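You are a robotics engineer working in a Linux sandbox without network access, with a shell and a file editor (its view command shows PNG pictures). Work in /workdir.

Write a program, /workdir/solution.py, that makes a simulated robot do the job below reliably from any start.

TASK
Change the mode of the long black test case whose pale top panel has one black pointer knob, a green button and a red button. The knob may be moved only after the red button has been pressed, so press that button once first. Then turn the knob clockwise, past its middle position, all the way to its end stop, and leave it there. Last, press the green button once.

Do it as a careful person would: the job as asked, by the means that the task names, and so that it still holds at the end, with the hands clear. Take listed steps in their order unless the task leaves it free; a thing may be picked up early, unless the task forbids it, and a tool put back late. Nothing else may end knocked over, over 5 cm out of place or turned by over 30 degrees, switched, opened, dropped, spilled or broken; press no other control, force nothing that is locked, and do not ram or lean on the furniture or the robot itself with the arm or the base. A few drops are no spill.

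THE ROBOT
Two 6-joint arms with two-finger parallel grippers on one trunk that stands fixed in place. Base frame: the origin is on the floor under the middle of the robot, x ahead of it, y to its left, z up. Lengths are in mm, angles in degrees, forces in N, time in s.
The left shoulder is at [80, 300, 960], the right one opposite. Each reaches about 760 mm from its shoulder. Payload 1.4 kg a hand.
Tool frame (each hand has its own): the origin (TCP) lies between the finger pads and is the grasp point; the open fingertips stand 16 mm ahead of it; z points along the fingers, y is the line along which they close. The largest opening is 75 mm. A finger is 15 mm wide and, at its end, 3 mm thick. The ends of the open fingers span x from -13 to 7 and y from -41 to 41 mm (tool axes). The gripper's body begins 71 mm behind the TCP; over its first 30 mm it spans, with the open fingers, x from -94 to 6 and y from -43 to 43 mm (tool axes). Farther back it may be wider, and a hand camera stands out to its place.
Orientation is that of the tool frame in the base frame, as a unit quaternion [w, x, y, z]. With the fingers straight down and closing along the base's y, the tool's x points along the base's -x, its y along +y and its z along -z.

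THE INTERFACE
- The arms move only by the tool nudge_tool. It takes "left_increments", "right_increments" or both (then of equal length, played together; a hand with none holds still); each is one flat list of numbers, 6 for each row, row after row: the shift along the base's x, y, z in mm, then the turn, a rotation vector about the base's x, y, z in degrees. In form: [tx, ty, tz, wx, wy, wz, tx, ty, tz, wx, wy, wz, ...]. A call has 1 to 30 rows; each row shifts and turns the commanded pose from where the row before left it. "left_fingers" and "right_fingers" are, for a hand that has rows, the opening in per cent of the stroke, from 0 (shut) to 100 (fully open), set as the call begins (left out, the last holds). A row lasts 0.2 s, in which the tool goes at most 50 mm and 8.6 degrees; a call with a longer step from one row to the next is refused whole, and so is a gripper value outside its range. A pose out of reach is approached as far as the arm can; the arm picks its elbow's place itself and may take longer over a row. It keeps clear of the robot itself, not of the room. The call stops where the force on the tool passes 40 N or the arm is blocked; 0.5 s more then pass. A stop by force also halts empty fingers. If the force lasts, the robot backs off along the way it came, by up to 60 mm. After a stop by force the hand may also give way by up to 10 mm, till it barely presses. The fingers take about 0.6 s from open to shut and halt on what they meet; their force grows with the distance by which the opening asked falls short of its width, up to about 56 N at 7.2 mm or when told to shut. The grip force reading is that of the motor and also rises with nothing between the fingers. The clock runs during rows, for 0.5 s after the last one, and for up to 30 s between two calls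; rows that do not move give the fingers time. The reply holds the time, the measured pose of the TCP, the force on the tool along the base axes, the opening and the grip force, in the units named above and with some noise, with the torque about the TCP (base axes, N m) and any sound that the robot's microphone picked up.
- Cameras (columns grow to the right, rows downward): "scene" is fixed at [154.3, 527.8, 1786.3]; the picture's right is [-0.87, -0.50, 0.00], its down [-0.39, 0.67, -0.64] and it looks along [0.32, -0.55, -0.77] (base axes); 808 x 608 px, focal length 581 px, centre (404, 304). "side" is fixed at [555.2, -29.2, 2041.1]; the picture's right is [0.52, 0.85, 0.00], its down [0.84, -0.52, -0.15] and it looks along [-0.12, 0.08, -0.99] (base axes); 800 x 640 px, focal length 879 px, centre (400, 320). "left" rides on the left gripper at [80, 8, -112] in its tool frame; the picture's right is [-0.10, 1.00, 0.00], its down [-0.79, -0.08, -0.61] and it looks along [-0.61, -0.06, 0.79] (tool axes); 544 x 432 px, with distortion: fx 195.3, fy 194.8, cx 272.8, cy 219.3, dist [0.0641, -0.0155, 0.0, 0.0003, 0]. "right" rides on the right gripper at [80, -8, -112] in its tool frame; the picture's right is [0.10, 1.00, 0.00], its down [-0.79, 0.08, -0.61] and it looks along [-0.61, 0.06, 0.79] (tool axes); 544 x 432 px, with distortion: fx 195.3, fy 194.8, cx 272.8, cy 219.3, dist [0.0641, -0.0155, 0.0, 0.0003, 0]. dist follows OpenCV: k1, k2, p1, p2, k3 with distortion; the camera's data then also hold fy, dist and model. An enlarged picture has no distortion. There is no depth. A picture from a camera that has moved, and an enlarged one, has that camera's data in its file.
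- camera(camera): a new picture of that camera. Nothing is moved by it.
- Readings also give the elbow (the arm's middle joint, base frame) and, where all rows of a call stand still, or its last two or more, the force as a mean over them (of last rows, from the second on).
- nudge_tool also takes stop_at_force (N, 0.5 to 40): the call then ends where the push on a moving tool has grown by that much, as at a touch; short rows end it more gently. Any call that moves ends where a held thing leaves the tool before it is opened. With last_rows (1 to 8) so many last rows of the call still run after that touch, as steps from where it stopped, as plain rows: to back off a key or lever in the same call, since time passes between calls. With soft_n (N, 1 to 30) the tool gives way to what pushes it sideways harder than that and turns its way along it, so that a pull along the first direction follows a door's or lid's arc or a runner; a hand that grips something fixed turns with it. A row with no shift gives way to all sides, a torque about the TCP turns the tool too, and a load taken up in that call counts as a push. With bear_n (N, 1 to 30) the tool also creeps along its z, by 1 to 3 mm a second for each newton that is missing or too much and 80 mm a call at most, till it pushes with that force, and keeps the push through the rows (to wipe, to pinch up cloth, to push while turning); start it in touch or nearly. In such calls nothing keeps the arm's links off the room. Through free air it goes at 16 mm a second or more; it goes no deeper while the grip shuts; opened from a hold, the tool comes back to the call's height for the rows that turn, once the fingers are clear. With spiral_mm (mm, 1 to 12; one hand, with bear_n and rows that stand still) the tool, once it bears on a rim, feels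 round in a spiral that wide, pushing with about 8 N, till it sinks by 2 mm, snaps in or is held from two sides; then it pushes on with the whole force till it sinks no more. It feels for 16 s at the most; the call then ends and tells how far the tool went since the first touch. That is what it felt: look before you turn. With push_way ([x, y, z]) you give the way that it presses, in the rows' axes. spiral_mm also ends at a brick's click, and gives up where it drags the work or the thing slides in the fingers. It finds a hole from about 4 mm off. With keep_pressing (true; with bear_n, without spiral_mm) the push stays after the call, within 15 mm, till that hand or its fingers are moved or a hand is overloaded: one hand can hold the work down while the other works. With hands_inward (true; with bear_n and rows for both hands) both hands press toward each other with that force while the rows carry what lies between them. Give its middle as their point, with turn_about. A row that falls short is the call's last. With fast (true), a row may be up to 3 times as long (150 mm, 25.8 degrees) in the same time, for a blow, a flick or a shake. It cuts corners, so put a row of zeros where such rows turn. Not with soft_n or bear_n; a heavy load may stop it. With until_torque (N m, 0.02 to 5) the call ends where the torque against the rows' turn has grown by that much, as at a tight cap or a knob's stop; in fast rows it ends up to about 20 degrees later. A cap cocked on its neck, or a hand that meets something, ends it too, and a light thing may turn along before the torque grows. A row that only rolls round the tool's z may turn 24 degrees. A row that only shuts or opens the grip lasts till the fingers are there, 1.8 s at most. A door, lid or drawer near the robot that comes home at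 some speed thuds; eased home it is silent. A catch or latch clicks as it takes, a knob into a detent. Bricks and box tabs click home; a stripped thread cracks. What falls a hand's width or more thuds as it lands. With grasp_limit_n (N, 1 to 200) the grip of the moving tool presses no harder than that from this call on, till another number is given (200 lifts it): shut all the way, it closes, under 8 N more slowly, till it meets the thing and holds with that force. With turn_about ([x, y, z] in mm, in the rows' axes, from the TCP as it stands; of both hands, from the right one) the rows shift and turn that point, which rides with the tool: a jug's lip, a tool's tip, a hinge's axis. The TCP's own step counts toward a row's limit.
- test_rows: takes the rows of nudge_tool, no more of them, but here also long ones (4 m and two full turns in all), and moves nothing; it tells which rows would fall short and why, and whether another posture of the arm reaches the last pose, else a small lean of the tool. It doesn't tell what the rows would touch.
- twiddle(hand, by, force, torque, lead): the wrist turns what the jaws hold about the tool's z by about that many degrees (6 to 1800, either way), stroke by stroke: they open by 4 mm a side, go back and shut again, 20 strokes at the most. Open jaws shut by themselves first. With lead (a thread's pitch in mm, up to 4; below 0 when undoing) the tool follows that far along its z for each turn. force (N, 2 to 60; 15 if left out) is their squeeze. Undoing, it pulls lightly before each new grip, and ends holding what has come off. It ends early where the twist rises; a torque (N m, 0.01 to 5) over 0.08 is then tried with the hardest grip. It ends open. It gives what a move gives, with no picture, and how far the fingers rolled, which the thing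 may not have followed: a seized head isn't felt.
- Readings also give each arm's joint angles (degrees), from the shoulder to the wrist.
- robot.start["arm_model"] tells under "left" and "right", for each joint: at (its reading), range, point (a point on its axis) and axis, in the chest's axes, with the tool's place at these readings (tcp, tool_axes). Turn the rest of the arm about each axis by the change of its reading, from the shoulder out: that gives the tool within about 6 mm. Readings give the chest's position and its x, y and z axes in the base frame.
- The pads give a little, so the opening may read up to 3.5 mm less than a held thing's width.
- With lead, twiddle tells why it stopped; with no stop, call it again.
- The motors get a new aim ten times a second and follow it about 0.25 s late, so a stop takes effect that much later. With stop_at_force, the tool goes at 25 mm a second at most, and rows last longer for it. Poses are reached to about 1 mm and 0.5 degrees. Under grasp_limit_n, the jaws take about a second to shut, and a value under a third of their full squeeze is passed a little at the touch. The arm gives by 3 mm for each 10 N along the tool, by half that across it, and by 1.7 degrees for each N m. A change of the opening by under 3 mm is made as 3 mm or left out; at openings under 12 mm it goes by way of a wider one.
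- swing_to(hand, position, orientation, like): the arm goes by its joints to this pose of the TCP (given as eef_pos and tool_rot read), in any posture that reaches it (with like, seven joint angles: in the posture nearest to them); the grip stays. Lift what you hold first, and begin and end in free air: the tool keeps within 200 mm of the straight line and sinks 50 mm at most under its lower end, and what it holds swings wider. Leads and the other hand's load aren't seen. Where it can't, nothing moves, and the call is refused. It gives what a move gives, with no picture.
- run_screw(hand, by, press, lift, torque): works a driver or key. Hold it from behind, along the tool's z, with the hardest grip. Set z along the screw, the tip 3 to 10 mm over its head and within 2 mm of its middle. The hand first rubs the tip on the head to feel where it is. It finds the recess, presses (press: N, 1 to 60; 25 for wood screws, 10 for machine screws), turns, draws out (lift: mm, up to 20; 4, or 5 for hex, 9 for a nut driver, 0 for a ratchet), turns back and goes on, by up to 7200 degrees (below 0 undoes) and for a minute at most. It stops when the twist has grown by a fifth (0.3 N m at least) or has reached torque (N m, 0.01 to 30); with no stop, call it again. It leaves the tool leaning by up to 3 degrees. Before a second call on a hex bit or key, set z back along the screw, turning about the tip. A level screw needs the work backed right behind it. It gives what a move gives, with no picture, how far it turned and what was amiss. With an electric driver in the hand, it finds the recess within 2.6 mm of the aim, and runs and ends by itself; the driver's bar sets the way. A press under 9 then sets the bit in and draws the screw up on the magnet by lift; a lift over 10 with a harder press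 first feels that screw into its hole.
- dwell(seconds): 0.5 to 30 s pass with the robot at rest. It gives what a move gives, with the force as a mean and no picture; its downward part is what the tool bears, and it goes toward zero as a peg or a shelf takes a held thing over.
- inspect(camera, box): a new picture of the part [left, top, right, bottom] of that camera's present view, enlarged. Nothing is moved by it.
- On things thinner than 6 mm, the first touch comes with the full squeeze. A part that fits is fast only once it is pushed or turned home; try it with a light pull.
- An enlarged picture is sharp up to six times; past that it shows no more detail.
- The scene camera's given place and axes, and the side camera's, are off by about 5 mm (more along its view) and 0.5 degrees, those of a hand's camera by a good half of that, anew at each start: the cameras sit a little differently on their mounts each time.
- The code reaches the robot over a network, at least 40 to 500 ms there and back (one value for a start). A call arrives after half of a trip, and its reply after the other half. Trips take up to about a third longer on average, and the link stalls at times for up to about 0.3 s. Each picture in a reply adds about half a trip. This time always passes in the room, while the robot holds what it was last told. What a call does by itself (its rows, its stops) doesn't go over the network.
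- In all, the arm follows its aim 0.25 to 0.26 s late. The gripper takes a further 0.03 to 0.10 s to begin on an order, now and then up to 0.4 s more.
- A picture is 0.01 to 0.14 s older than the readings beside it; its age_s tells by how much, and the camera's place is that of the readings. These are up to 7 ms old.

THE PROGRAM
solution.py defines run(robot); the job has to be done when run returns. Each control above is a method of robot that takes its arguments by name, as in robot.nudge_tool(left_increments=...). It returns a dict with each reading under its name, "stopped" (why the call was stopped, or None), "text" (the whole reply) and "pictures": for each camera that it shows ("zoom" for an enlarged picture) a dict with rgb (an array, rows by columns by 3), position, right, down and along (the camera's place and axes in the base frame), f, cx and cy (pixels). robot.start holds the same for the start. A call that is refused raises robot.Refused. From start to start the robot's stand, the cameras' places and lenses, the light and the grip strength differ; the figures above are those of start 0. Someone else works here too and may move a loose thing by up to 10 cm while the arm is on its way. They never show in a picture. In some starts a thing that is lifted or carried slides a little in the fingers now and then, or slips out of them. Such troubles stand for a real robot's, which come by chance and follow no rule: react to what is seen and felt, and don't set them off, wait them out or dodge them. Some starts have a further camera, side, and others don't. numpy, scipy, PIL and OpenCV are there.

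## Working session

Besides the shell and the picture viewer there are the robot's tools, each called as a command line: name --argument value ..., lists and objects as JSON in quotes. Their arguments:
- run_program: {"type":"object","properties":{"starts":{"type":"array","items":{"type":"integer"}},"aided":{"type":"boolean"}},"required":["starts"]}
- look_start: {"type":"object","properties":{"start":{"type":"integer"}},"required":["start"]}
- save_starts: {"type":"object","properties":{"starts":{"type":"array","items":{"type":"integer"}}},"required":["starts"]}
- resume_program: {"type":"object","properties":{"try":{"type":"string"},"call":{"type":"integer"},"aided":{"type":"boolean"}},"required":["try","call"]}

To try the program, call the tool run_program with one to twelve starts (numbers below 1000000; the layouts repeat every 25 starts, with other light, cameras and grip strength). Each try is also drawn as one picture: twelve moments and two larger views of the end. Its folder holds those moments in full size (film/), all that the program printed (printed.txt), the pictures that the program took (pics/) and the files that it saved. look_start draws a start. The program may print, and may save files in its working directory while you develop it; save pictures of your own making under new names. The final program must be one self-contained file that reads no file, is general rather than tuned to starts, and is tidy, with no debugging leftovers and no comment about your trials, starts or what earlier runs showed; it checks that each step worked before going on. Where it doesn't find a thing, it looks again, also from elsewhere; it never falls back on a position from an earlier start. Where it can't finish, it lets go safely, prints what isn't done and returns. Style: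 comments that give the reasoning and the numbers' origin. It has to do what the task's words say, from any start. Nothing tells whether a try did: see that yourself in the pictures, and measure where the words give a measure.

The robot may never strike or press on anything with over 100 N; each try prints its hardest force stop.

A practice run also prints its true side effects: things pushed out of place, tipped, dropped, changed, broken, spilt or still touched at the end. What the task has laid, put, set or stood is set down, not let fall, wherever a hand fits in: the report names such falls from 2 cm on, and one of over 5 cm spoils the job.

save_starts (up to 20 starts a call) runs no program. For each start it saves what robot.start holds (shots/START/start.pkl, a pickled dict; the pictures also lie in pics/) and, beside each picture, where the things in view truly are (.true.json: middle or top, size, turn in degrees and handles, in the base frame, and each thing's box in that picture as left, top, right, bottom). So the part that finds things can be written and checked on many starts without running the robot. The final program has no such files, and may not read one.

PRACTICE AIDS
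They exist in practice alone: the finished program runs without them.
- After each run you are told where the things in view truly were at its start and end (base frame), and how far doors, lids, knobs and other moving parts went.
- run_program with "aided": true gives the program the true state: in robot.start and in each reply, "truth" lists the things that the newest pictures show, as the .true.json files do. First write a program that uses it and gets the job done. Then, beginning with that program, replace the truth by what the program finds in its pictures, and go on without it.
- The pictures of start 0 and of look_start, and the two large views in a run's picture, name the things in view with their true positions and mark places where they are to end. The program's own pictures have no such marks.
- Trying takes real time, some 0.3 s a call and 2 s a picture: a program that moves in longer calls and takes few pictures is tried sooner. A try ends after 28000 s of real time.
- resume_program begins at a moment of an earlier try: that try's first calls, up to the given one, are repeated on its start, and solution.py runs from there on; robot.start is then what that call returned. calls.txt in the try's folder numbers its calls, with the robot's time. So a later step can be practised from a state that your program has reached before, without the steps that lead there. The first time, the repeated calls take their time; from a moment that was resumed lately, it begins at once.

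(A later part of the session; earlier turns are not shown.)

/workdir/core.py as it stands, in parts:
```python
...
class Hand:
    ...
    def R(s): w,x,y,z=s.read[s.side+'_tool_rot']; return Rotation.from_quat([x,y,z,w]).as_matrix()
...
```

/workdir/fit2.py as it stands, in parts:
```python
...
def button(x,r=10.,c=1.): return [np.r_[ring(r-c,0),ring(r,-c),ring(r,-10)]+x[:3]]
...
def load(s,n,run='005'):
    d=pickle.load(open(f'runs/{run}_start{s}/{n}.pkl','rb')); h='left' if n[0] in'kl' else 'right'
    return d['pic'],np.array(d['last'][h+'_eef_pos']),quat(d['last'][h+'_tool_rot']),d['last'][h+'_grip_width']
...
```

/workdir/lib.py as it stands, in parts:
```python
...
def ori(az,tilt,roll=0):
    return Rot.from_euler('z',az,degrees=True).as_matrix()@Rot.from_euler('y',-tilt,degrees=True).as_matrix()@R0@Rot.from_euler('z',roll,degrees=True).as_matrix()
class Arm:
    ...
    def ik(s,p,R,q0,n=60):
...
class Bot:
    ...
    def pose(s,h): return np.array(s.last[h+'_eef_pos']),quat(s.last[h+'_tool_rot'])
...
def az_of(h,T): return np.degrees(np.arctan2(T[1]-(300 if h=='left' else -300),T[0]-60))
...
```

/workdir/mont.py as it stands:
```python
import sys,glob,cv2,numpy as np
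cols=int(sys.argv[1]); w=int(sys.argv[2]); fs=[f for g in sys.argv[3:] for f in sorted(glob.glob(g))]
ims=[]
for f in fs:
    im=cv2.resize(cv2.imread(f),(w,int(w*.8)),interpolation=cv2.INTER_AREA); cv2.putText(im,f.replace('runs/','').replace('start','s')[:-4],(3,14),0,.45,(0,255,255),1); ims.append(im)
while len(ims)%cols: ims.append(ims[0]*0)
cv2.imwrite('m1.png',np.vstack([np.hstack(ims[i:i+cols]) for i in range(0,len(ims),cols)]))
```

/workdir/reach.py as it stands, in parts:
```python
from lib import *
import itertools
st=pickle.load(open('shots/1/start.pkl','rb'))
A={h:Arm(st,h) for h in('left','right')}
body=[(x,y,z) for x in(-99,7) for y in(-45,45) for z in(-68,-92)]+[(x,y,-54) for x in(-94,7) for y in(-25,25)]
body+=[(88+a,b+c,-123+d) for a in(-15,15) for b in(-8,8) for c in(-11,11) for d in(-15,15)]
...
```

View /workdir/m1.png

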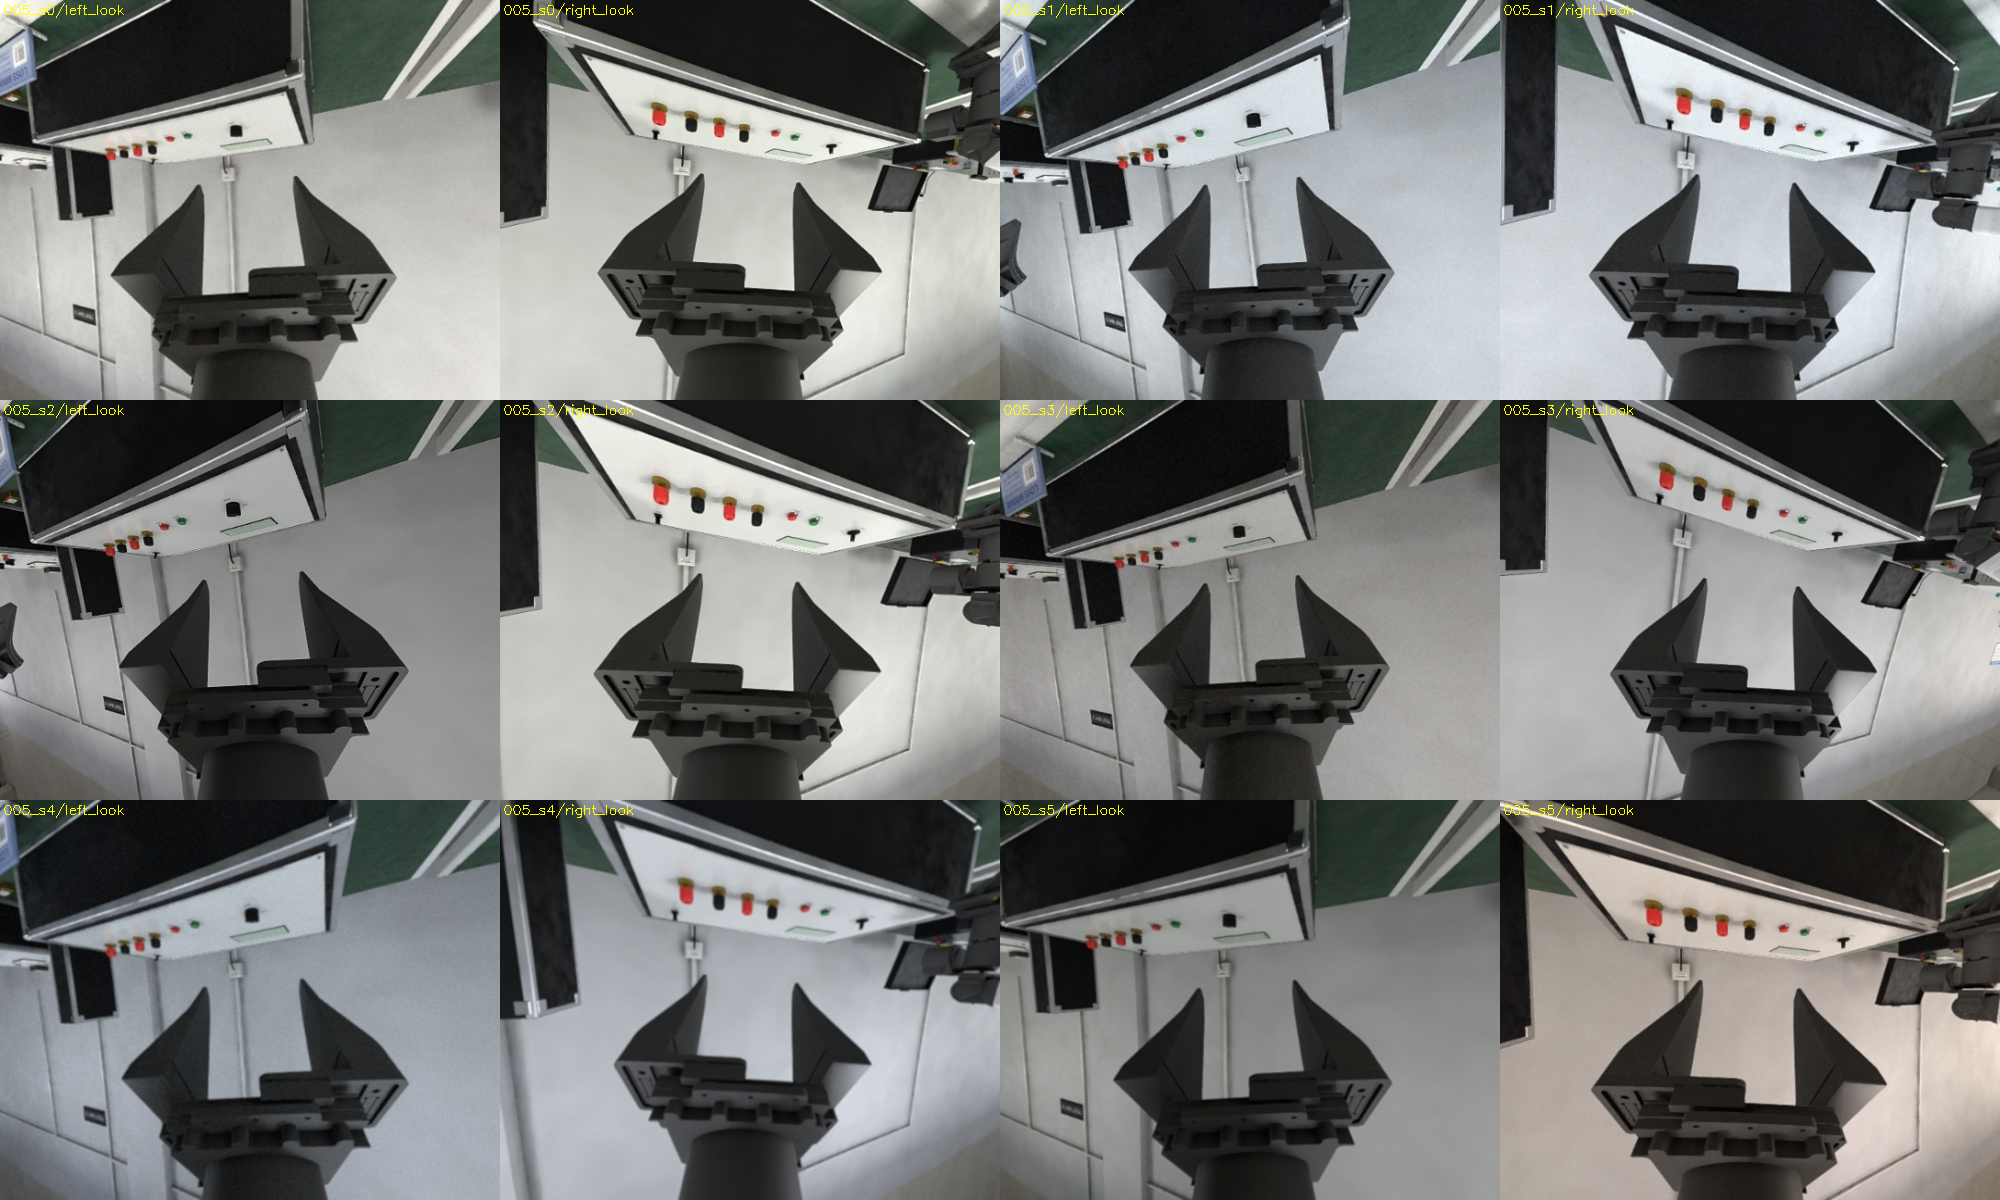

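```bash
cd /workdir && grep -h '^tip' runs/0{08,09,10}_start*/log.txt; python - <<'E'
import pickle
d=pickle.load(open('/workdir/runs/005_start0/right_look.pkl','rb'))
print(d['read'].keys()); print(d['read']['text'][:1500]); print({k:v for k,v in d['pic'].items() if k!='rgb'})
E
cat runs/010_start0/calls.txt | head -20 | cut -c1-200
```

```text
tip [ 8.9 -0.6 12.2] [ 8.9 -0.9 12.2]
tip [ 7.6 -5.1 11.3] [ 7.7 -5.1 11.3]
tip [ 8.6 -3.7 11.5] [ 8.5 -4.1 11.4]
tip [ 4.2 -1.2 15.9] [ 4.6 -1.1 16.2]
tip [ 9.3 -1.2 11.5] [ 9.2 -1.5 11.5]
tip [10.8  0.1 13.4] [10.7  0.1 13.4]
tip [ 5.5 -0.5 16.9] [ 6.  -0.5 17.2]
tip [ 4.6 -5.1 16.5] [ 5.1 -5.  16.8]
tip [ 5.6 -3.5 16.5] [ 5.5 -3.8 16.4]
tip [ 1.3 -1.1 21.1] [ 1.7 -1.4 21.3]
tip [ 6.5 -0.9 16.4] [ 6.4 -1.3 16.3]
tip [ 7.8  0.1 18.3] [ 7.8 -0.  18.3]
tip [ 6.1 -0.3 17. ] [ 6.1 -0.2 17. ]
tip [ 4.6 -5.3 15.8] [ 5.  -5.4 16. ]
tip [ 5.8 -3.5 16.3] [ 5.7 -4.  16.2]
tip [ 1.4 -1.2 20.9] [ 1.5 -0.9 21. ]
tip [ 6.5 -1.  16.3] [ 6.4 -1.3 16.3]
tip [ 7.7  0.2 18. ] [ 8.1 -0.3 18.2]
dict_keys(['stopped', 'text', 'taken', 'truth'])
taken
{'position': array([ 172.2, -314.4, 1260.8]), 'right': array([-0.3876,  0.9181, -0.0825]), 'down': array([-0.1184,  0.0392,  0.9922]), 'along': array([0.9142, 0.3943, 0.0936]), 'f': 195.3, 'cx': 272.8, 'cy': 219.3, 'fy': 194.8, 'dist': array([ 0.0641, -0.0155,  0.    ,  0.0003,  0.    ]), 'model': 'radial', 'age_s': 0.026}
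1 1.0 s nudge_tool
2 2.8 s nudge_tool
3 4.7 s nudge_tool
4 4.8 s inspect
5 7.6 s nudge_tool
6 7.7 s inspect
7 11.1 s nudge_tool
8 12.3 s nudge_tool
9 12.3 s inspect
10 13.8 s nudge_tool
11 13.8 s inspect
12 14.9 s nudge_tool
13 14.9 s inspect
14 15.8 s nudge_tool
15 15.8 s inspect
16 18.7 s nudge_tool
17 18.8 s inspect
18 20.4 s nudge_tool
19 21.7 s nudge_tool
20 25.1 s nudge_tool
```

```bash
cd /workdir && python - <<'E'
import pickle,glob,numpy as np
np.set_printoptions(suppress=True,precision=3,linewidth=200)
for f in sorted(glob.glob('runs/010_start1/l*.pkl'))[:14]:
    d=pickle.load(open(f,'rb')); p=d['pic']; R,P=d['R'],d['P']
    print(f[-14:],R.T@(p['position']-P),R.T@p['along'],p['f'],p['cx'],p['cy'],p['rgb'].shape,p.get('age_s'))
E
```

```text
1/l01_open.pkl [  79.75     5.981 -111.762] [-0.609 -0.06   0.791] 671.3 274.7 283.6 (435, 544, 3) 0.045
1/l02_shut.pkl [  79.742    6.158 -111.311] [-0.61  -0.059  0.79 ] 1181.6 276.8 303.7 (435, 544, 3) 0.03
art1/l03_k.pkl [  79.776    5.719 -111.878] [-0.609 -0.06   0.791] 929.6 231.2 535.5 (435, 544, 3) 0.049
art1/l04_k.pkl [  79.909    5.868 -111.965] [-0.61  -0.06   0.791] 1187.2 396.9 544.5 (435, 544, 3) 0.03
art1/l05_k.pkl [  79.892    5.474 -111.713] [-0.611 -0.059  0.79 ] 1101.8 374.0 495.8 (435, 544, 3) 0.041
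art1/l06_k.pkl [  79.999    5.814 -111.656] [-0.61  -0.059  0.79 ] 1026.5 333.0 450.9 (435, 544, 3) 0.04
art1/l07_s.pkl [  79.652    5.687 -111.381] [-0.61 -0.06  0.79] 912.1 275.5 408.5 (435, 544, 3) 0.044
art1/l08_s.pkl [  79.823    5.674 -111.496] [-0.61  -0.059  0.79 ] 897.5 282.4 403.1 (435, 544, 3) 0.054
art1/l09_s.pkl [  79.894    5.497 -111.719] [-0.61  -0.058  0.79 ] 890.6 293.5 394.9 (435, 544, 3) 0.051
art1/l10_s.pkl [  79.864    6.105 -111.579] [-0.61 -0.06  0.79] 883.2 295.6 391.1 (435, 544, 3) 0.037
art1/l11_s.pkl [  79.976    5.988 -111.604] [-0.611 -0.061  0.79 ] 830.1 214.9 353.2 (435, 544, 3) 0.027
art1/l12_e.pkl [  80.073    5.866 -111.723] [-0.61  -0.061  0.79 ] 1108.1 55.6 610.8 (435, 544, 3) 0.048
art1/l13_k.pkl [  79.842    5.632 -111.581] [-0.608 -0.061  0.792] 863.8 327.6 555.4 (435, 544, 3) 0.043
art1/l14_k.pkl [  80.377    5.986 -111.266] [-0.61  -0.058  0.791] 1189.3 138.2 604.4 (435, 544, 3) 0.045
```

```bash
cd /workdir && cat > p1.py <<'E'
"""Change the test case's mode: red button, knob clockwise to its end stop, green button.

The panel lies above the shoulders and near the end of the arms' reach. The tool gets there only
leaning by about 50 degrees, and at that lean its body would meet the panel in a grip on the knob.
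So all is done with the tip of the shut fingers: the right hand presses the buttons, and the left
hand pushes the knob round, first by the pointer of its bar and then by the tail.

The arms' readings may be centimetres off the room. Each aim therefore comes from the working
hand's own camera, which sees the control and the fingertip with the same error.

Lengths are in mm and angles in degrees. A heading is measured about the vertical from the base's x.
"""
import cv2
import numpy as np
from scipy import ndimage
from scipy.optimize import least_squares
from scipy.spatial import ConvexHull
from scipy.spatial.transform import Rotation

UP = np.array([0.0, 0.0, 1.0])
STILL = np.zeros(3)

# The instrument's dimensions, measured in enlarged pictures of its panel.
BUTTON_RADIUS, BUTTON_HEIGHT = 10.0, 10.0
BUTTON_PITCH = 60.0                    # from the red button to the green one
KNOB_OFFSET = (200.0, -10.0)           # from the red button: along the row, and to the row's left
DISC_RADIUS, DISC_HEIGHT = 15.0, 5.1   # the knob is a disc with a bar across it
BAR_HALF_LENGTH, BAR_HALF_WIDTH, BAR_TOP, BAR_CHAMFER = 15.2, 5.4, 23.4, 2.2
KNOB_STEP = 50.0                       # between the three marks of the knob's scale

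# The corner of the shut fingers on the camera's side, in the tool frame (from the data sheet).
NOMINAL_TIP = np.array([7.0, 0.0, 16.0])


class Trouble(Exception):
    """A step can't be done, or didn't work."""


# ---------------------------------------------------------------- geometry

def level(heading):
    return np.array([np.cos(np.radians(heading)), np.sin(np.radians(heading)), 0.0])


def heading_of(vector):
    return np.degrees(np.arctan2(vector[1], vector[0]))


def about(axis, angle):
    return Rotation.from_euler(axis, angle, degrees=True).as_matrix()


def tool_axes(heading, lean, roll=0.0):
    """Fingers leaning from straight down toward a heading, and rolled about their own line."""
    return about('z', heading) @ about('y', -lean) @ np.diag([-1.0, 1.0, -1.0]) @ about('z', roll)


def turn_between(start, end):
    return np.degrees(Rotation.from_matrix(end @ start.T).as_rotvec())


def ring(radius, height):
    angles = np.linspace(0, 2 * np.pi, 40, endpoint=False)
    return np.c_[radius * np.cos(angles), radius * np.sin(angles), np.full(40, height)]


# ---------------------------------------------------------------- pictures

def lens_stretch(pic, x, y):
    k1, k2 = pic.get('dist', (0.0, 0.0))[:2]
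    r2 = x * x + y * y
    return 1 + k1 * r2 + k2 * r2 * r2


def project(pic, points):
    d = np.asarray(points, float) - pic['position']
    x, y = (d @ pic[axis] / (d @ pic['along']) for axis in ('right', 'down'))
    f = pic['f'] * lens_stretch(pic, x, y)
    return np.stack([pic['cx'] + f * x, pic['cy'] + f * y], -1)


def ray(pic, pixel):
    x, y = seen = (np.asarray(pixel) - (pic['cx'], pic['cy'])) / pic['f']
    for _ in range(5):
        x, y = seen / lens_stretch(pic, x, y)
    way = pic['along'] + x * pic['right'] + y * pic['down']
    return way / np.linalg.norm(way)


def px_per_mm(pic, point):
    return pic['f'] / np.linalg.norm(point - pic['position'])


def disk(radius):
    size = 2 * max(int(radius), 1) + 1
    return cv2.getStructuringElement(cv2.MORPH_ELLIPSE, (size, size))


def smooth(pic):
    return cv2.GaussianBlur(pic['rgb'].astype(np.float32), (0, 0), 0.8)


def tint(pic, colour):
    """How far one colour stands out over the other two; glare adds to all three and cancels."""
    rgb = smooth(pic)
    channel = ('red', 'green').index(colour)
    return rgb[..., channel] - np.delete(rgb, channel, 2).max(2)


def blobs(mask):
    """Each connected patch of a mask as (label, centre, area), with the picture of labels."""
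    count, labels, stats, centres = cv2.connectedComponentsWithStats(mask.astype(np.uint8))
    return [(i, centres[i] + 0.5, stats[i, cv2.CC_STAT_AREA]) for i in range(1, count)], labels


def nearest_blob(mask, pixel, least_area):
    patches, labels = blobs(mask)
    patches = [p for p in patches if p[2] >= least_area]
    if not patches:
        return None
    return (labels == min(patches, key=lambda p: np.linalg.norm(p[1] - pixel))[0]).astype(np.uint8)


def outline(mask, usable):
    """The usable points on a patch's rim, without those where the picture's border cuts it."""
    contours = cv2.findContours(mask, cv2.RETR_EXTERNAL, cv2.CHAIN_APPROX_NONE)[0]
    if not contours:
        return np.empty((0, 2))
    x, y = max(contours, key=len)[:, 0].T
    inside = (x > 2) & (y > 2) & (x < mask.shape[1] - 3) & (y < mask.shape[0] - 3)
    return np.c_[x, y][inside & usable[y, x]] + 0.5


def off_silhouette(pic, solids, rim):
    """How far rim pixels lie outside the silhouette of some convex solids (their corners)."""
    sides = [ConvexHull(project(pic, solid)).equations for solid in solids]
    # Rim pixels are the last ones inside the patch, half a pixel short of its edge.
    return np.min([(rim @ s[:, :2].T + s[:, 2]).max(1) for s in sides], 0) + 0.5


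# ---------------------------------------------------------------- finding the controls from afar

def find_controls(pic):
    """The button tops and the knob's foot, to about 2 cm, or None if they aren't all in view.

    The room has other red, green and black things. The controls are told from them as a group: a
    red and a green spot of a button's size, and a black one where the knob belongs to these two.
    Their known spacing on a level panel gives the depth that one picture lacks.
    """
    wide = disk(25)                    # wider than any of the controls in a whole view
    grey = smooth(pic).mean(2)
    ground = cv2.morphologyEx(grey, cv2.MORPH_CLOSE, wide)
    # Limits at about half the weakest contrast that a button keeps under glare.
    masks = [cv2.morphologyEx(tint(pic, colour), cv2.MORPH_TOPHAT, wide) > limit
             for colour, limit in (('red', 40), ('green', 16))]
    masks.append(cv2.morphologyEx((grey < 0.45 * ground).astype(np.uint8), cv2.MORPH_OPEN, disk(1)))

    def spots(mask):
        """For each spot below the camera: its place and its radius per mm of drop from there."""
        found = [(ray(pic, centre), area) for _, centre, area in blobs(mask)[0] if area >= 10]
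        return [(way / -way[2], np.sqrt(area / np.pi) / pic['f'] / -way[2])
                for way, area in found if way[2] < -0.15]

    def sized(radius, true_radius):
        return 0.55 < radius / true_radius < 1.7

    reds, greens, blacks = map(spots, masks)
    groups = []
    for red, red_size in reds:
        for green, green_size in greens:
            drop = BUTTON_PITCH / max(np.linalg.norm(green - red), 1e-6)
            if not (sized(red_size * drop, BUTTON_RADIUS) and sized(green_size * drop, BUTTON_RADIUS)):
                continue
            row = heading_of(green - red)
            expected = KNOB_OFFSET[0] * level(row) + KNOB_OFFSET[1] * level(row + 90)
            groups += [(np.linalg.norm((knob - red) * drop - expected), red, green, knob)
                       for knob, knob_size in blacks if sized(knob_size * drop, DISC_RADIUS)]
    # A pixel's error in the short button pitch is some 7 mm at the knob: allow four times that.
    groups = [group for group in groups if group[0] < 28]
    if not groups:
        return None
    _, red, green, knob = min(groups, key=lambda group: group[0])
    drop = np.hypot(*KNOB_OFFSET) / np.linalg.norm(knob - red)
    # The spots' middles lie about 7 mm over the panel.
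    red, green, knob = (pic['position'] + way * drop - 7 * UP for way in (red, green, knob))
    row = heading_of(knob - red) - heading_of(KNOB_OFFSET)
    return {'red': red + BUTTON_HEIGHT * UP, 'green': green + BUTTON_HEIGHT * UP,
            'knob': knob, 'row': row}


# ---------------------------------------------------------------- measuring from close by

def fit_button(pic, colour, guess):
    """The middle of a button's top, from the outline of its cap; None if there is no such cap."""
    scale = px_per_mm(pic, guess)
    strength = tint(pic, colour)
    cap = nearest_blob(strength > max(0.45 * np.percentile(strength, 99.7), 10),
                       project(pic, guess), 60 * scale ** 2)
    rim = () if cap is None else outline(cap, ~pic['fingers'])
    if len(rim) < 40:
        return None
    solid = np.r_[ring(BUTTON_RADIUS - 1, 0), ring(BUTTON_RADIUS, -1), ring(BUTTON_RADIUS, -10)]
    top = pic['position'] + ray(pic, rim.mean(0)) * pic['f'] / scale
    for _ in range(3):
        # The cap's foot is sunk in a collar, so only the upper part of the outline is its own.
        low, high = project(pic, [top - 3 * UP, top])
        upper = rim[(rim - low) @ (high - low) > 0]
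        if len(upper) < 20:
            return None
        fit = least_squares(lambda x: off_silhouette(pic, [solid + x], upper), top, loss='soft_l1')
        top = fit.x
    # A true cap fits to 0.1 mm.
    return top if np.median(np.abs(fit.fun)) < 0.3 * px_per_mm(pic, top) else None


def knob_solids(pose):
    """The disc and the bar for a pose: foot (3), the bar's heading, and the axis' tilt (2)."""
    length, width, c = BAR_HALF_LENGTH, BAR_HALF_WIDTH, BAR_CHAMFER
    corners = [(length - c, width - c, DISC_HEIGHT), (length - c, width - c, BAR_TOP)]
    for z in (DISC_HEIGHT + c, BAR_TOP - c):
        corners += [(length, width - c, z), (length - c, width, z)]
    bar = np.array([(i * x, j * y, z) for x, y, z in corners for i in (-1, 1) for j in (-1, 1)])
    disc = np.r_[ring(DISC_RADIUS, 0), ring(DISC_RADIUS, DISC_HEIGHT)]
    tilt = Rotation.from_rotvec([*pose[4:], 0], degrees=True).as_matrix()
    return [disc @ tilt.T + pose[:3], bar @ (tilt @ about('z', pose[3])).T + pose[:3]]


def knob_rim(pic, guess):
    """The knob's outline, where it stands against the pale panel and not against the fingers."""
    grey, scale, free = smooth(pic).mean(2), px_per_mm(pic, guess), ~pic['fingers']
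    black = ((grey < 0.3 * np.percentile(grey, 70)) & free).astype(np.uint8)
    core = nearest_blob(cv2.morphologyEx(black, cv2.MORPH_OPEN, disk(1.5 * scale)),
                        project(pic, guess + BAR_TOP / 2 * UP), 200 * scale ** 2)
    if core is None:
        return ()
    # The edge is half way from black to the panel right beside it, which may lie in shadow.
    dark = grey < (cv2.dilate(grey, disk(4)) + np.median(grey[core > 0])) / 2
    dark = (dark | (cv2.erode(core, disk(2)) > 0)) & (cv2.dilate(core, disk(3 * scale)) > 0) & free
    # Drop the scale's print and fill the pointer's white line.
    body = dark.astype(np.uint8)
    for step, radius in ((cv2.MORPH_OPEN, 2), (cv2.MORPH_CLOSE, 1.5 * scale), (cv2.MORPH_OPEN, 1.2 * scale)):
        body = cv2.morphologyEx(body, step, disk(radius))
    return outline(body, dark & (cv2.erode(free.astype(np.uint8), disk(3)) > 0))[::3]


def fit_knob(pic, guess, headings):
    """The knob's foot and its pointer's heading, tried from each of the headings; or None.

    The bar looks the same after a half turn, so the heading is given nearest to the first one.
    """
    rim = knob_rim(pic, guess)
    if len(rim) < 40:
        return None
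    middle = BAR_TOP / 2 * UP
    foot = pic['position'] + ray(pic, rim.mean(0)) * pic['f'] / px_per_mm(pic, guess + middle) - middle

    def misfit(pose):
        # The axis is upright but for the few degrees by which the arm's readings are off.
        return np.r_[off_silhouette(pic, knob_solids(pose), rim), 0.5 * pose[4:]]

    def fit(start, loss):
        return least_squares(misfit, start, loss=loss, x_scale=[1, 1, 1, 3, 3, 3], ftol=1e-4)

    # The second, harder loss disregards stretches where a shiny face reads as panel.
    best = min((fit(fit([*foot, h, 0, 0], 'soft_l1').x, 'cauchy') for h in headings),
               key=lambda result: result.cost)
    if np.median(np.abs(best.fun)) > 0.25 * px_per_mm(pic, best.x[:3]):
        return None
    return best.x[:3], headings[0] + (best.x[3] - headings[0] + 90) % 180 - 90
E
cat > tfind.py <<'E'
from p1 import *
import pickle,json,glob,time
np.set_printoptions(suppress=True,precision=0,linewidth=200)
def truth(T):
    g=lambda k:[t for t in T if k in t['name']][0]
    return {'red':np.array(g('stop')['handles'][0]),'green':np.array(g('start')['handles'][0]),'knob':np.array(g('dial')['pivot'])}
for s in range(33):
    st=pickle.load(open(f'shots/{s}/start.pkl','rb'))
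    T=truth(json.load(open(glob.glob(f'shots/{s}/pics/*side.true.json')[0]))['things'])
    out=[]
    for cam in('scene','side','left','right'):
        t0=time.time(); r=find_controls(st['pictures'][cam])
        out.append(cam+(' None' if r is None else ' %s %s %.1f'%(r['red']-T['red'],r['knob']-T['knob'],r['row'])))
    print(s,*out)
    if s<6:
        for h in('left','right'):
            r=find_controls(pickle.load(open(f'runs/005_start{s}/{h}_look.pkl','rb'))['pic'])
            print('     look',h,' None' if r is None else ' %s %s %.1f'%(r['red']-T['red'],r['knob']-T['knob'],r['row']))
E
time python tfind.py
```

```text
0 scene [8. 4. 2.] [8. 4. 2.] 90.0 side [ 3.  1. -7.] [ 3.  1. -7.] 90.0 left None right None
     look left  [ 13. -29.  15.] [ 46. -33.  15.] 80.5
     look right  [ -4. -10.  33.] [  2. -10.  33.] 88.2
1 scene [ -3. -19. -24.] [  0. -19. -24.] 89.1 side [ 4.  1. -4.] [ 5.  1. -4.] 89.7 left None right None
     look left  [ 9. 13. 37.] [-16.  13.  37.] 97.2
     look right  [-14. -31.  30.] [  4. -33.  30.] 84.9
2 scene [ 9. -8. -0.] [ 9. -8. -0.] 90.1 side [ 0. -2. -1.] [ 0. -2. -1.] 89.9 left None right None
     look left  [13. 11.  4.] [ 1. 11.  4.] 93.4
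     look right  [3. 5. 5.] [-2.  5.  5.] 91.4
3 scene [-12.  -7.   4.] [-13.  -6.   4.] 90.3 side [-1.  1. -2.] [-1.  1. -2.] 90.0 left None right None
     look left  [-1. -3. 36.] [-11.  -3.  36.] 92.7
     look right  [-61. -28.  10.] [-32. -32.  10.] 81.4
4 scene [ 2. -5. 12.] [ 0. -5. 12.] 90.3 side [12. -5. -2.] [12. -5. -2.] 89.9 left None right None
     look left  [ 8. -7. 14.] [18. -7. 14.] 87.1
     look right  [ 68.  42. -56.] [ 39.  41. -56.] 98.3
5 scene [  5. -12.  -2.] [  7. -12.  -2.] 89.4 side [-3.  4. -9.] [-5.  4. -9.] 90.4 left None right None
     look left  [ 19. -31.  -7.] [ 75. -42.  -7.] 73.8
     look right  [64. 25.  8.] [41. 25.  8.] 96.7
6 scene [-4.  4. -3.] [-3.  4. -3.] 89.7 side [-4. -1. -5.] [-5. -1. -5.] 90.2 left None right None
7 scene [-3. -4. -8.] [-4. -4. -8.] 90.3 side [ -2.   4. -14.] [ -0.   4. -14.] 89.6 left None right None
8 scene [-6.  5. -5.] [-4.  5. -5.] 89.6 side [-3.  0. -6.] [-2.  0. -6.] 89.7 left None right None
9 scene [10.  9.  0.] [10.  9.  0.] 90.0 side [ 2.  7. -1.] [ 2.  7. -1.] 90.0 left None right None
10 scene [ 13.   4. -13.] [ 12.   4. -13.] 90.2 side [ 3. -1.  1.] [ 4. -1.  1.] 89.9 left None right None
11 scene [ 1. -8. -4.] [ 4. -8. -4.] 89.2 side [-5.  2. -4.] [-6.  2. -4.] 90.3 left None right None
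12 scene [10.  5.  6.] [10.  5.  6.] 90.0 side [-4. -0. -2.] [-5. -0. -2.] 90.2 left None right None
13 scene [ -6.   8. -10.] [ -9.   8. -10.] 90.9 side [ 8. -4. -5.] [ 7. -4. -5.] 90.4 left None right None
14 scene [ -8. -16.   5.] [-11. -16.   5.] 90.7 side [-6. -1. -8.] [-6. -1. -8.] 90.1 left None right None
15 scene [  8.  -5. -21.] [ 11.  -6. -21.] 89.2 side [ 7. -7. -2.] [ 7. -7. -2.] 90.1 left None right None
16 scene None side [ 8. -4. -7.] [ 9. -4. -7.] 89.8 left None right None
17 scene [-1. -5.  5.] [ 2. -6.  5.] 89.2 side [ 3.  5. -1.] [ 3.  5. -1.] 89.9 left None right None
18 scene [ 11. -14. -23.] [ 11. -14. -23.] 90.0 side [ 3.  2. -2.] [ 2.  2. -2.] 90.3 left None right None
19 scene [-11.   3.  -0.] [-13.   3.  -0.] 90.4 side [-5. -2.  2.] [-2. -3.  2.] 89.3 left None right [-270. -276.  -57.] [-344. -665.  -57.] -105.7
20 scene [ 2. -9. 11.] [ 6. -9. 11.] 89.0 side [ 1. -0. -5.] [ 1. -0. -5.] 90.2 left None right None
21 scene [  0. -14.  -5.] [  1. -14.  -5.] 89.8 side [ 3. -3. -5.] [ 2. -3. -5.] 90.4 left None right None
22 scene [-5.  3. -7.] [-4.  2. -7.] 89.5 side [ 1.  8. -0.] [ 0.  8. -0.] 90.2 left None right None
23 scene [-3. -9. -8.] [-2. -9. -8.] 89.8 side [ 7. -1. -2.] [ 6. -1. -2.] 90.2 left None right None
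24 scene [-11.  -3.   4.] [-9. -3.  4.] 89.4 side [ 1. -2. -7.] [ 1. -2. -7.] 89.9 left None right None
25 scene [ 4.  3. -9.] [ 4.  3. -9.] 89.8 side [-0. -4. 10.] [-2. -4. 10.] 90.3 left None right None
26 scene [ 4.  7. -1.] [ 4.  7. -1.] 90.0 side [-1. -2. -6.] [-1. -2. -6.] 90.2 left None right None
27 scene [-5. -7.  3.] [-3. -7.  3.] 89.5 side [ 5. -1.  1.] [ 4. -1.  1.] 90.3 left None right None
28 scene [-3.  4. -2.] [-5.  4. -2.] 90.6 side [ -3.  -5. -10.] [ -2.  -5. -10.] 89.7 left None right [-201. -476. -170.] [-366. -549. -170.] 143.5
29 scene [-14.  -2.  -3.] [-13.  -2.  -3.] 89.7 side [  7. -10.   2.] [  6. -10.   2.] 90.2 left None right None
30 scene [-1. -8. -2.] [ 1. -8. -2.] 89.6 side [ 0. -1. -2.] [-1. -1. -2.] 90.5 left None right None
31 scene [ 3. -0.  4.] [ 0. -0.  4.] 90.7 side [ -7.   2. -13.] [ -6.   2. -13.] 89.7 left None right None
32 scene [ 4. -7. 19.] [ 5. -7. 19.] 89.6 side [ 1. -4. -2.] [-0. -4. -2.] 90.3 left None right None
real	0m33.287s
user	0m33.111s
sys	0m0.448s
```

```bash
cd /workdir && python mont.py 3 660 shots/16/pics/*scene.png shots/19/pics/*right.png shots/28/pics/*right.png shots/1/pics/*scene.png shots/18/pics/*scene.png shots/23/pics/*scene.png
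```

```text
(no output)
```

View /workdir/m1.png

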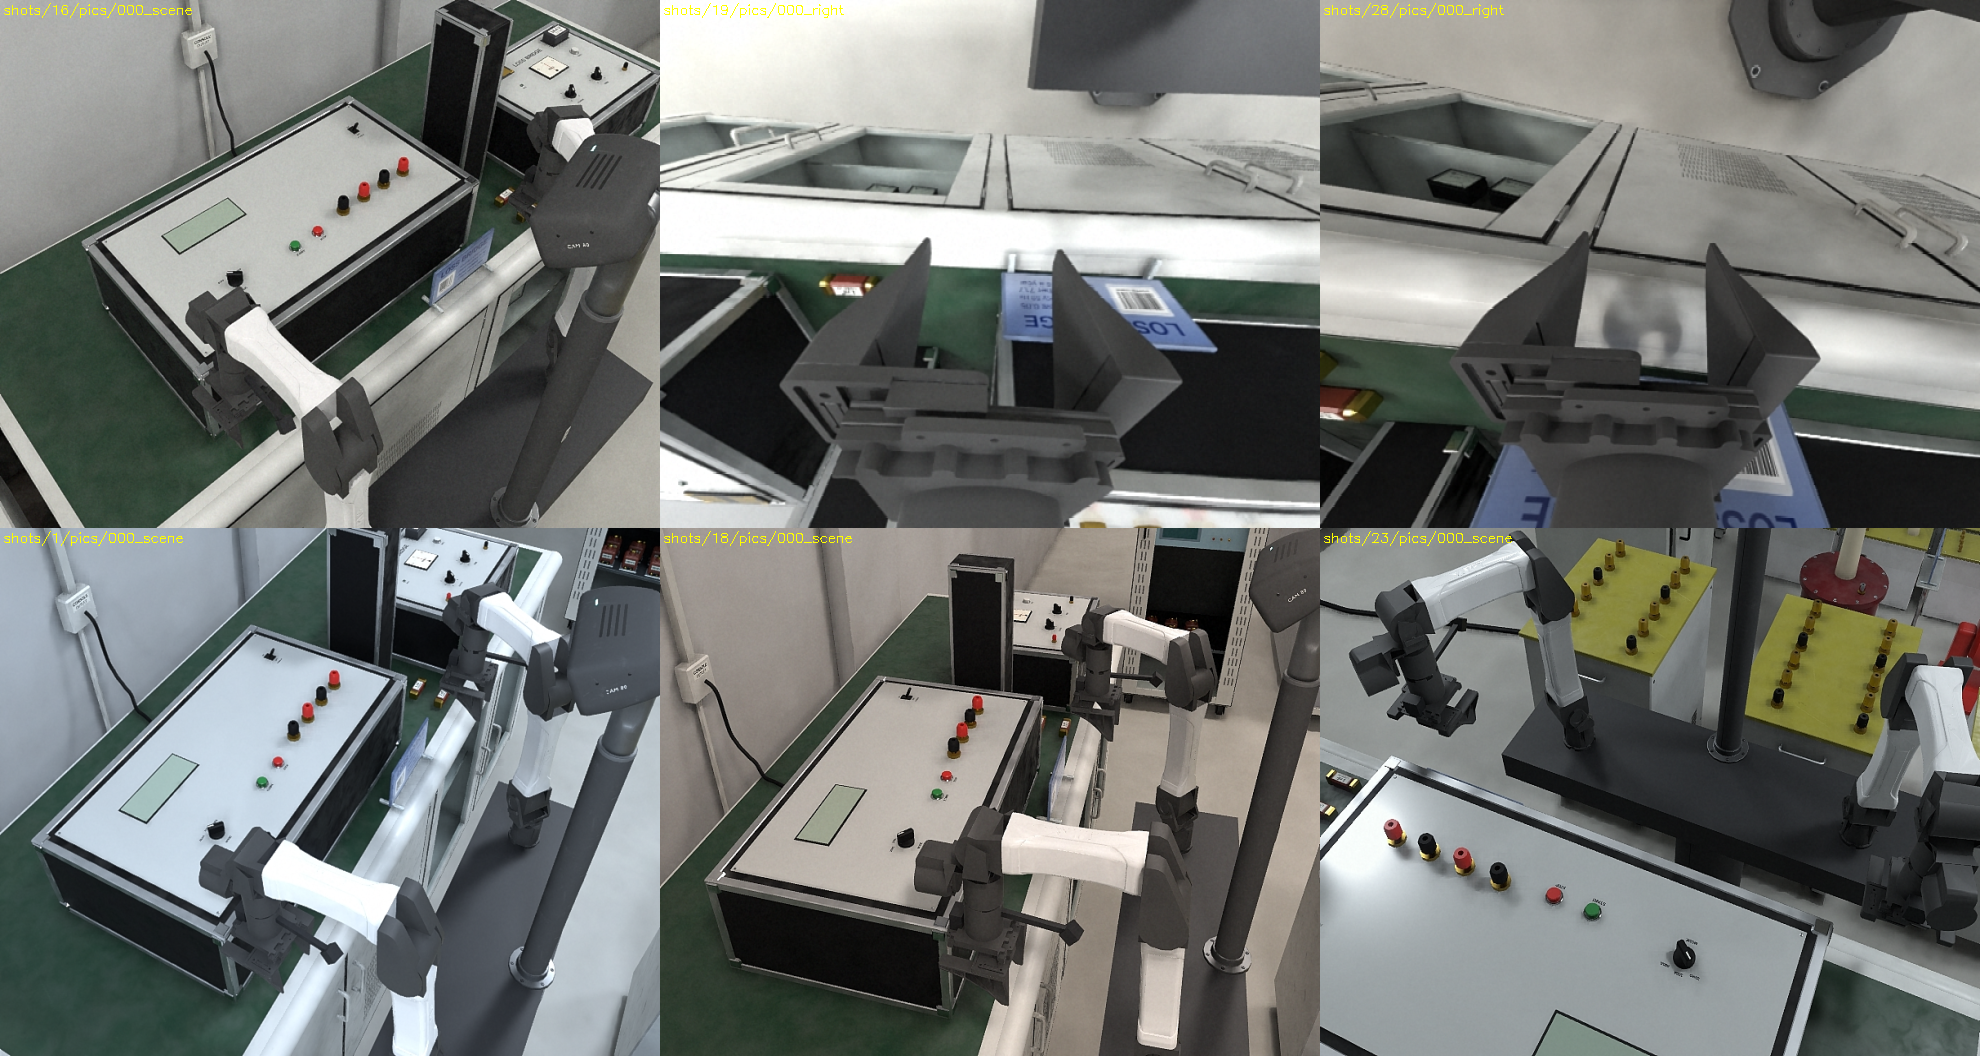

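```bash
cd /workdir && python - <<'E'
import re
s=open('p1.py').read()
old=s[s.index("    reds, greens, blacks = map(spots, masks)"):s.index("    _, red, green, knob = min(groups")]
new='''    def bare_between(a, b):
        """Whether the middle stretch between two spots is pale panel."""
        x, y = project(pic, pic['position'] + np.linspace(a, b, 11)[4:7]).astype(int).T
        return np.all(grey[y, x] > max(0.8 * ground[y, x].max(), 0.5 * np.percentile(grey, 90)))

    reds, greens, blacks = map(spots, masks)
    groups = []
    for (red, red_size), (green, green_size) in itertools.product(reds, greens):
        drop = BUTTON_PITCH / max(np.linalg.norm(green - red), 1e-6)
        if not (sized(red_size * drop, BUTTON_RADIUS) and sized(green_size * drop, BUTTON_RADIUS)):
            continue
        row = heading_of(green - red)
        expected = KNOB_OFFSET[0] * level(row) + KNOB_OFFSET[1] * level(row + 90)
        for knob, knob_size in blacks:
            # A pixel's error in the short button pitch is some 7 mm at the knob; allow four.
            error = np.linalg.norm((knob - red) * drop - expected)
            if error < 28 and sized(knob_size * drop, DISC_RADIUS) and bare_between(green, knob):
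                groups.append((error, red, green, knob))
    if not groups:
        return None
'''
s=s.replace(old,new).replace("import cv2\n","import itertools\n\nimport cv2\n",1)
open('p1.py','w').write(s)
E
python tfind.py | awk '{print}' | grep -E 'look|scene None|side None|(left|right) \[' | cut -c1-170
cat > r3.py <<'E'
from lib import *
st=pickle.load(open('shots/1/start.pkl','rb'))
A={h:Arm(st,h) for h in('left','right')}
def q(h,T,az,tilt,roll,tip=(7,0,16)):
    R=ori(az,tilt,roll); P=np.array(T,float)-R@tip
    return A[h].ik(P,R,[20,50,60,30,90,np.clip(-roll if h=='left' else roll,-100,100)],60)
for T,t in[((380,200,1330),30),((360,200,1330),35),((350,200,1350),40),((340,220,1300),30)]:
    for az in(-40,-20,0,20): x,e=q('left',T,az,t,0,(0,0,0)); print(T,t,az,x.round(0),round(e,1))
def el(*a):
    x,e=q(*a); return '%3d'%x[2] if e<1 else '  .'
for name,h,T,da,roll in[('green0','right',(584,-17,1100),10,-85),('green1','right',(534,33,1100),10,-85),('red0','right',(584,-80,1100),10,-85),('red2','right',(534,-80,1100),10,-85),('ptr0','left',(612,120,1102),-8,-85),('tail0','left',(579,108,1102),15,85),('tail1','left',(529,158,1102),15,85)]:
    for dz in(0,30,45): print(name,dz,' '.join(el(h,np.array(T)+[0,0,dz],az_of(h,T)+da,t,roll) for t in range(44,60,2)))
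E
python r3.py
```

```text
     look left  [ 13. -29.  15.] [ 46. -33.  15.] 80.5
     look right  [ -4. -10.  33.] [  2. -10.  33.] 88.2
     look left  [ 9. 13. 37.] [-16.  13.  37.] 97.2
     look right  [-14. -31.  30.] [  4. -33.  30.] 84.9
     look left  [13. 11.  4.] [ 1. 11.  4.] 93.4
     look right  [3. 5. 5.] [-2.  5.  5.] 91.4
     look left  [-1. -3. 36.] [-11.  -3.  36.] 92.7
     look right  [-61. -28.  10.] [-32. -32.  10.] 81.4
     look left  [ 8. -7. 14.] [18. -7. 14.] 87.1
     look right  [ 68.  42. -56.] [ 39.  41. -56.] 98.3
     look left  [ 19. -31.  -7.] [ 75. -42.  -7.] 73.8
     look right  [64. 25.  8.] [41. 25.  8.] 96.7
16 scene None side [ 8. -4. -7.] [ 9. -4. -7.] 89.8 left None right None
19 scene [-11.   3.  -0.] [-13.   3.  -0.] 90.4 side [-5. -2.  2.] [-2. -3.  2.] 89.3 left None right [-270. -276.  -57.] [-344. -665.  -57.] -105.7
(380, 200, 1330) 30 -40 [ 14.  13.  23.  80.  77. -22.] 142.7
(380, 200, 1330) 30 -20 [17. 13. 23. 80. 88. -3.] 134.9
(380, 200, 1330) 30 0 [ 20.  13.  23.  80. 100.  17.] 139.4
(380, 200, 1330) 30 20 [ 23.  13.  23.  80. 110.  37.] 156.2
(360, 200, 1330) 35 -40 [ 13.   5.  33.  81.  74. -20.] 114.7
(360, 200, 1330) 35 -20 [18.  5. 33. 81. 89. -1.] 106.9
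(360, 200, 1330) 35 0 [ 23.   5.  33.  81. 103.  17.] 112.5
(360, 200, 1330) 35 20 [ 27.   6.  33.  80. 116.  37.] 132.4
(350, 200, 1350) 40 -40 [ 13.  18.   2.  88.  72. -21.] 117.8
(350, 200, 1350) 40 -20 [19. 18.  2. 88. 89. -1.] 108.6
(350, 200, 1350) 40 0 [ 25.  18.   2.  88. 106.  19.] 116.2
(350, 200, 1350) 40 20 [ 30.  19.   2.  88. 120.  40.] 141.4
(340, 220, 1300) 30 -40 [ 12.  19.   2.  88.  76. -25.] 153.4
(340, 220, 1300) 30 -20 [15. 19.  2. 88. 88. -4.] 143.1
(340, 220, 1300) 30 0 [19. 19.  2. 88. 99. 16.] 147.5
(340, 220, 1300) 30 20 [ 22.  19.   2.  88. 110.  37.] 166.5
green0 0  26  38  46  52  58  63  67  71
green0 30   .   .  22  36  44  51  57  62
green0 45   .   .   .  15  35  43  50  56
green1 0  41  49  55  60  65  69  73  77
green1 30   .  28  39  47  53  59  63  68
green1 45   .   .  25  38  46  52  58  63
red0 0  48  54  60  64  69  73  77  80
red0 30  26  38  46  53  58  63  67  72
red0 45   .  23  37  45  51  57  62  67
red2 0  68  72  76  79  83  86  90  93
red2 30  56  61  66  70  74  78  81  85
red2 45  48  54  60  64  69  73  77  80
ptr0 0   .  31  41  48  54  59  64  68
ptr0 30   .   .   .  27  39  46  52  58
ptr0 45   .   .   .   .  25  37  45  52
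tail0 0  32  42  48  54  59  64  68  72
tail0 30   .   .  28  39  46  52  58  62
tail0 45   .   .   .  24  37  45  51  57
tail1 0  65  69  73  77  80  84  87  90
tail1 30  53  58  63  67  71  75  78  82
tail1 45  44  51  56  61  66  70  74  77
```

```bash
cd /workdir && python - <<'E'
s=open('p1.py').read()
s=s.replace('''        if not (sized(red_size * drop, BUTTON_RADIUS) and sized(green_size * drop, BUTTON_RADIUS)):
            continue
''','''        if not (sized(red_size * drop, BUTTON_RADIUS) and sized(green_size * drop, BUTTON_RADIUS)
                and bare_between(red, green)):
            continue
''')
open('p1.py','w').write(s)
E
python tfind.py | grep -E 'look.*None|scene None|side None|(left|right) \[' | cut -c1-170
cat > r4.py <<'E'
exec(open('r3.py').read().split('for T,t')[0])
for T,t in[((400,230,1290),58),((400,230,1280),55),((380,230,1290),58),((400,200,1270),55)]:
    for az in(-40,-15,10): x,e=q('left',T,az,t,85,(0,0,0)); print(T,t,az,x.round(0),round(e,1))
for T,t in[((300,260,1270),58),((300,260,1270),70),((300,260,1300),80),((320,260,1250),55)]:
    for az in(-20,0,20): x,e=q('left',T,az,t,0,(0,0,0)); print(T,t,az,x.round(0),round(e,1))
E
python r4.py
cat > tknob.py <<'E'
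from p1 import *
import pickle,glob,time,sys
np.set_printoptions(suppress=True,precision=1,linewidth=200)
def tr(T,k): return [t for t in T if k in t['name']][0]
for g in sys.argv[1:]:
  for f in sorted(glob.glob(g)):
    d=pickle.load(open(f,'rb')); pic=d['pic']; t=tr(d['truth'],'dial'); pic['fingers']=pic['finger']; t0=time.time()
    a=50-t['now']; r=fit_knob(pic,np.array(t['pivot'])+5*UP,[a+20,a-20])
    print(f[5:],t['now'],None if r is None else '%s %.1f'%(r[0]-t['pivot'],r[1]-a),'%.1fs'%(time.time()-t0))
E
python tknob.py 'runs/010_start*/l*_[kse].pkl' | cut -c4-70 | paste - - | column -t -s$'\t'
```

```text
16 scene None side [ 8. -4. -7.] [ 9. -4. -7.] 89.8 left None right None
(400, 230, 1290) 58 -40 [   4.   -5.   55.   78.   60. -106.] 0.0
(400, 230, 1290) 58 -15 [ 21.  -6.  58.  70.  95. -82.] 0.0
(400, 230, 1290) 58 10 [ 33.   7.  42.  82. 125. -59.] 0.0
(400, 230, 1280) 55 -40 [   5.   -3.   53.   81.   62. -107.] 0.0
(400, 230, 1280) 55 -15 [ 21.  -5.  57.  73.  95. -81.] 0.0
(400, 230, 1280) 55 10 [ 32.   9.  39.  85. 123. -57.] 0.0
(380, 230, 1290) 58 -40 [   4.   -9.   58.   78.   60. -106.] 0.0
(380, 230, 1290) 58 -15 [ 24. -10.  61.  71.  97. -80.] 0.0
(380, 230, 1290) 58 10 [ 36.   4.  45.  83. 127. -56.] 0.0
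(400, 200, 1270) 55 -40 [  13.   -6.   60.   74.   68. -101.] 0.0
(400, 200, 1270) 55 -15 [ 28.  -5.  60.  70. 101. -77.] 0.0
(400, 200, 1270) 55 10 [ 38.  11.  39.  86. 127. -53.] 0.0
(300, 260, 1270) 58 -20 [ -0. -16.  58.  82.  73. -11.] 0.0
(300, 260, 1270) 58 0 [ 18. -16.  58.  81. 105.  10.] 0.0
(300, 260, 1270) 58 20 [ 32.  -7.  46.  88. 132.  34.] 40.4
(300, 260, 1270) 70 -20 [ -4. -29.  78.  62.  67.  -9.] 0.0
(300, 260, 1270) 70 0 [ 22. -29.  79.  62. 111.   8.] 0.0
(300, 260, 1270) 70 20 [ 39. -20.  70.  76. 144.  30.] 0.0
(300, 260, 1300) 80 -20 [ -8. -33.  82.  52.  62.  -5.] 0.0
(300, 260, 1300) 80 0 [ 25. -33.  82.  52. 115.   5.] 0.0
(300, 260, 1300) 80 20 [ 45. -24.  76.  62. 153.  20.] 0.0
(320, 260, 1250) 55 -20 [  1. -14.  62.  79.  74. -11.] 0.0
(320, 260, 1250) 55 0 [ 15. -15.  62.  78. 102.   9.] 0.0
(320, 260, 1250) 55 20 [ 27.  -7.  54.  88. 126.  31.] 6.1bash: column: command not found
```

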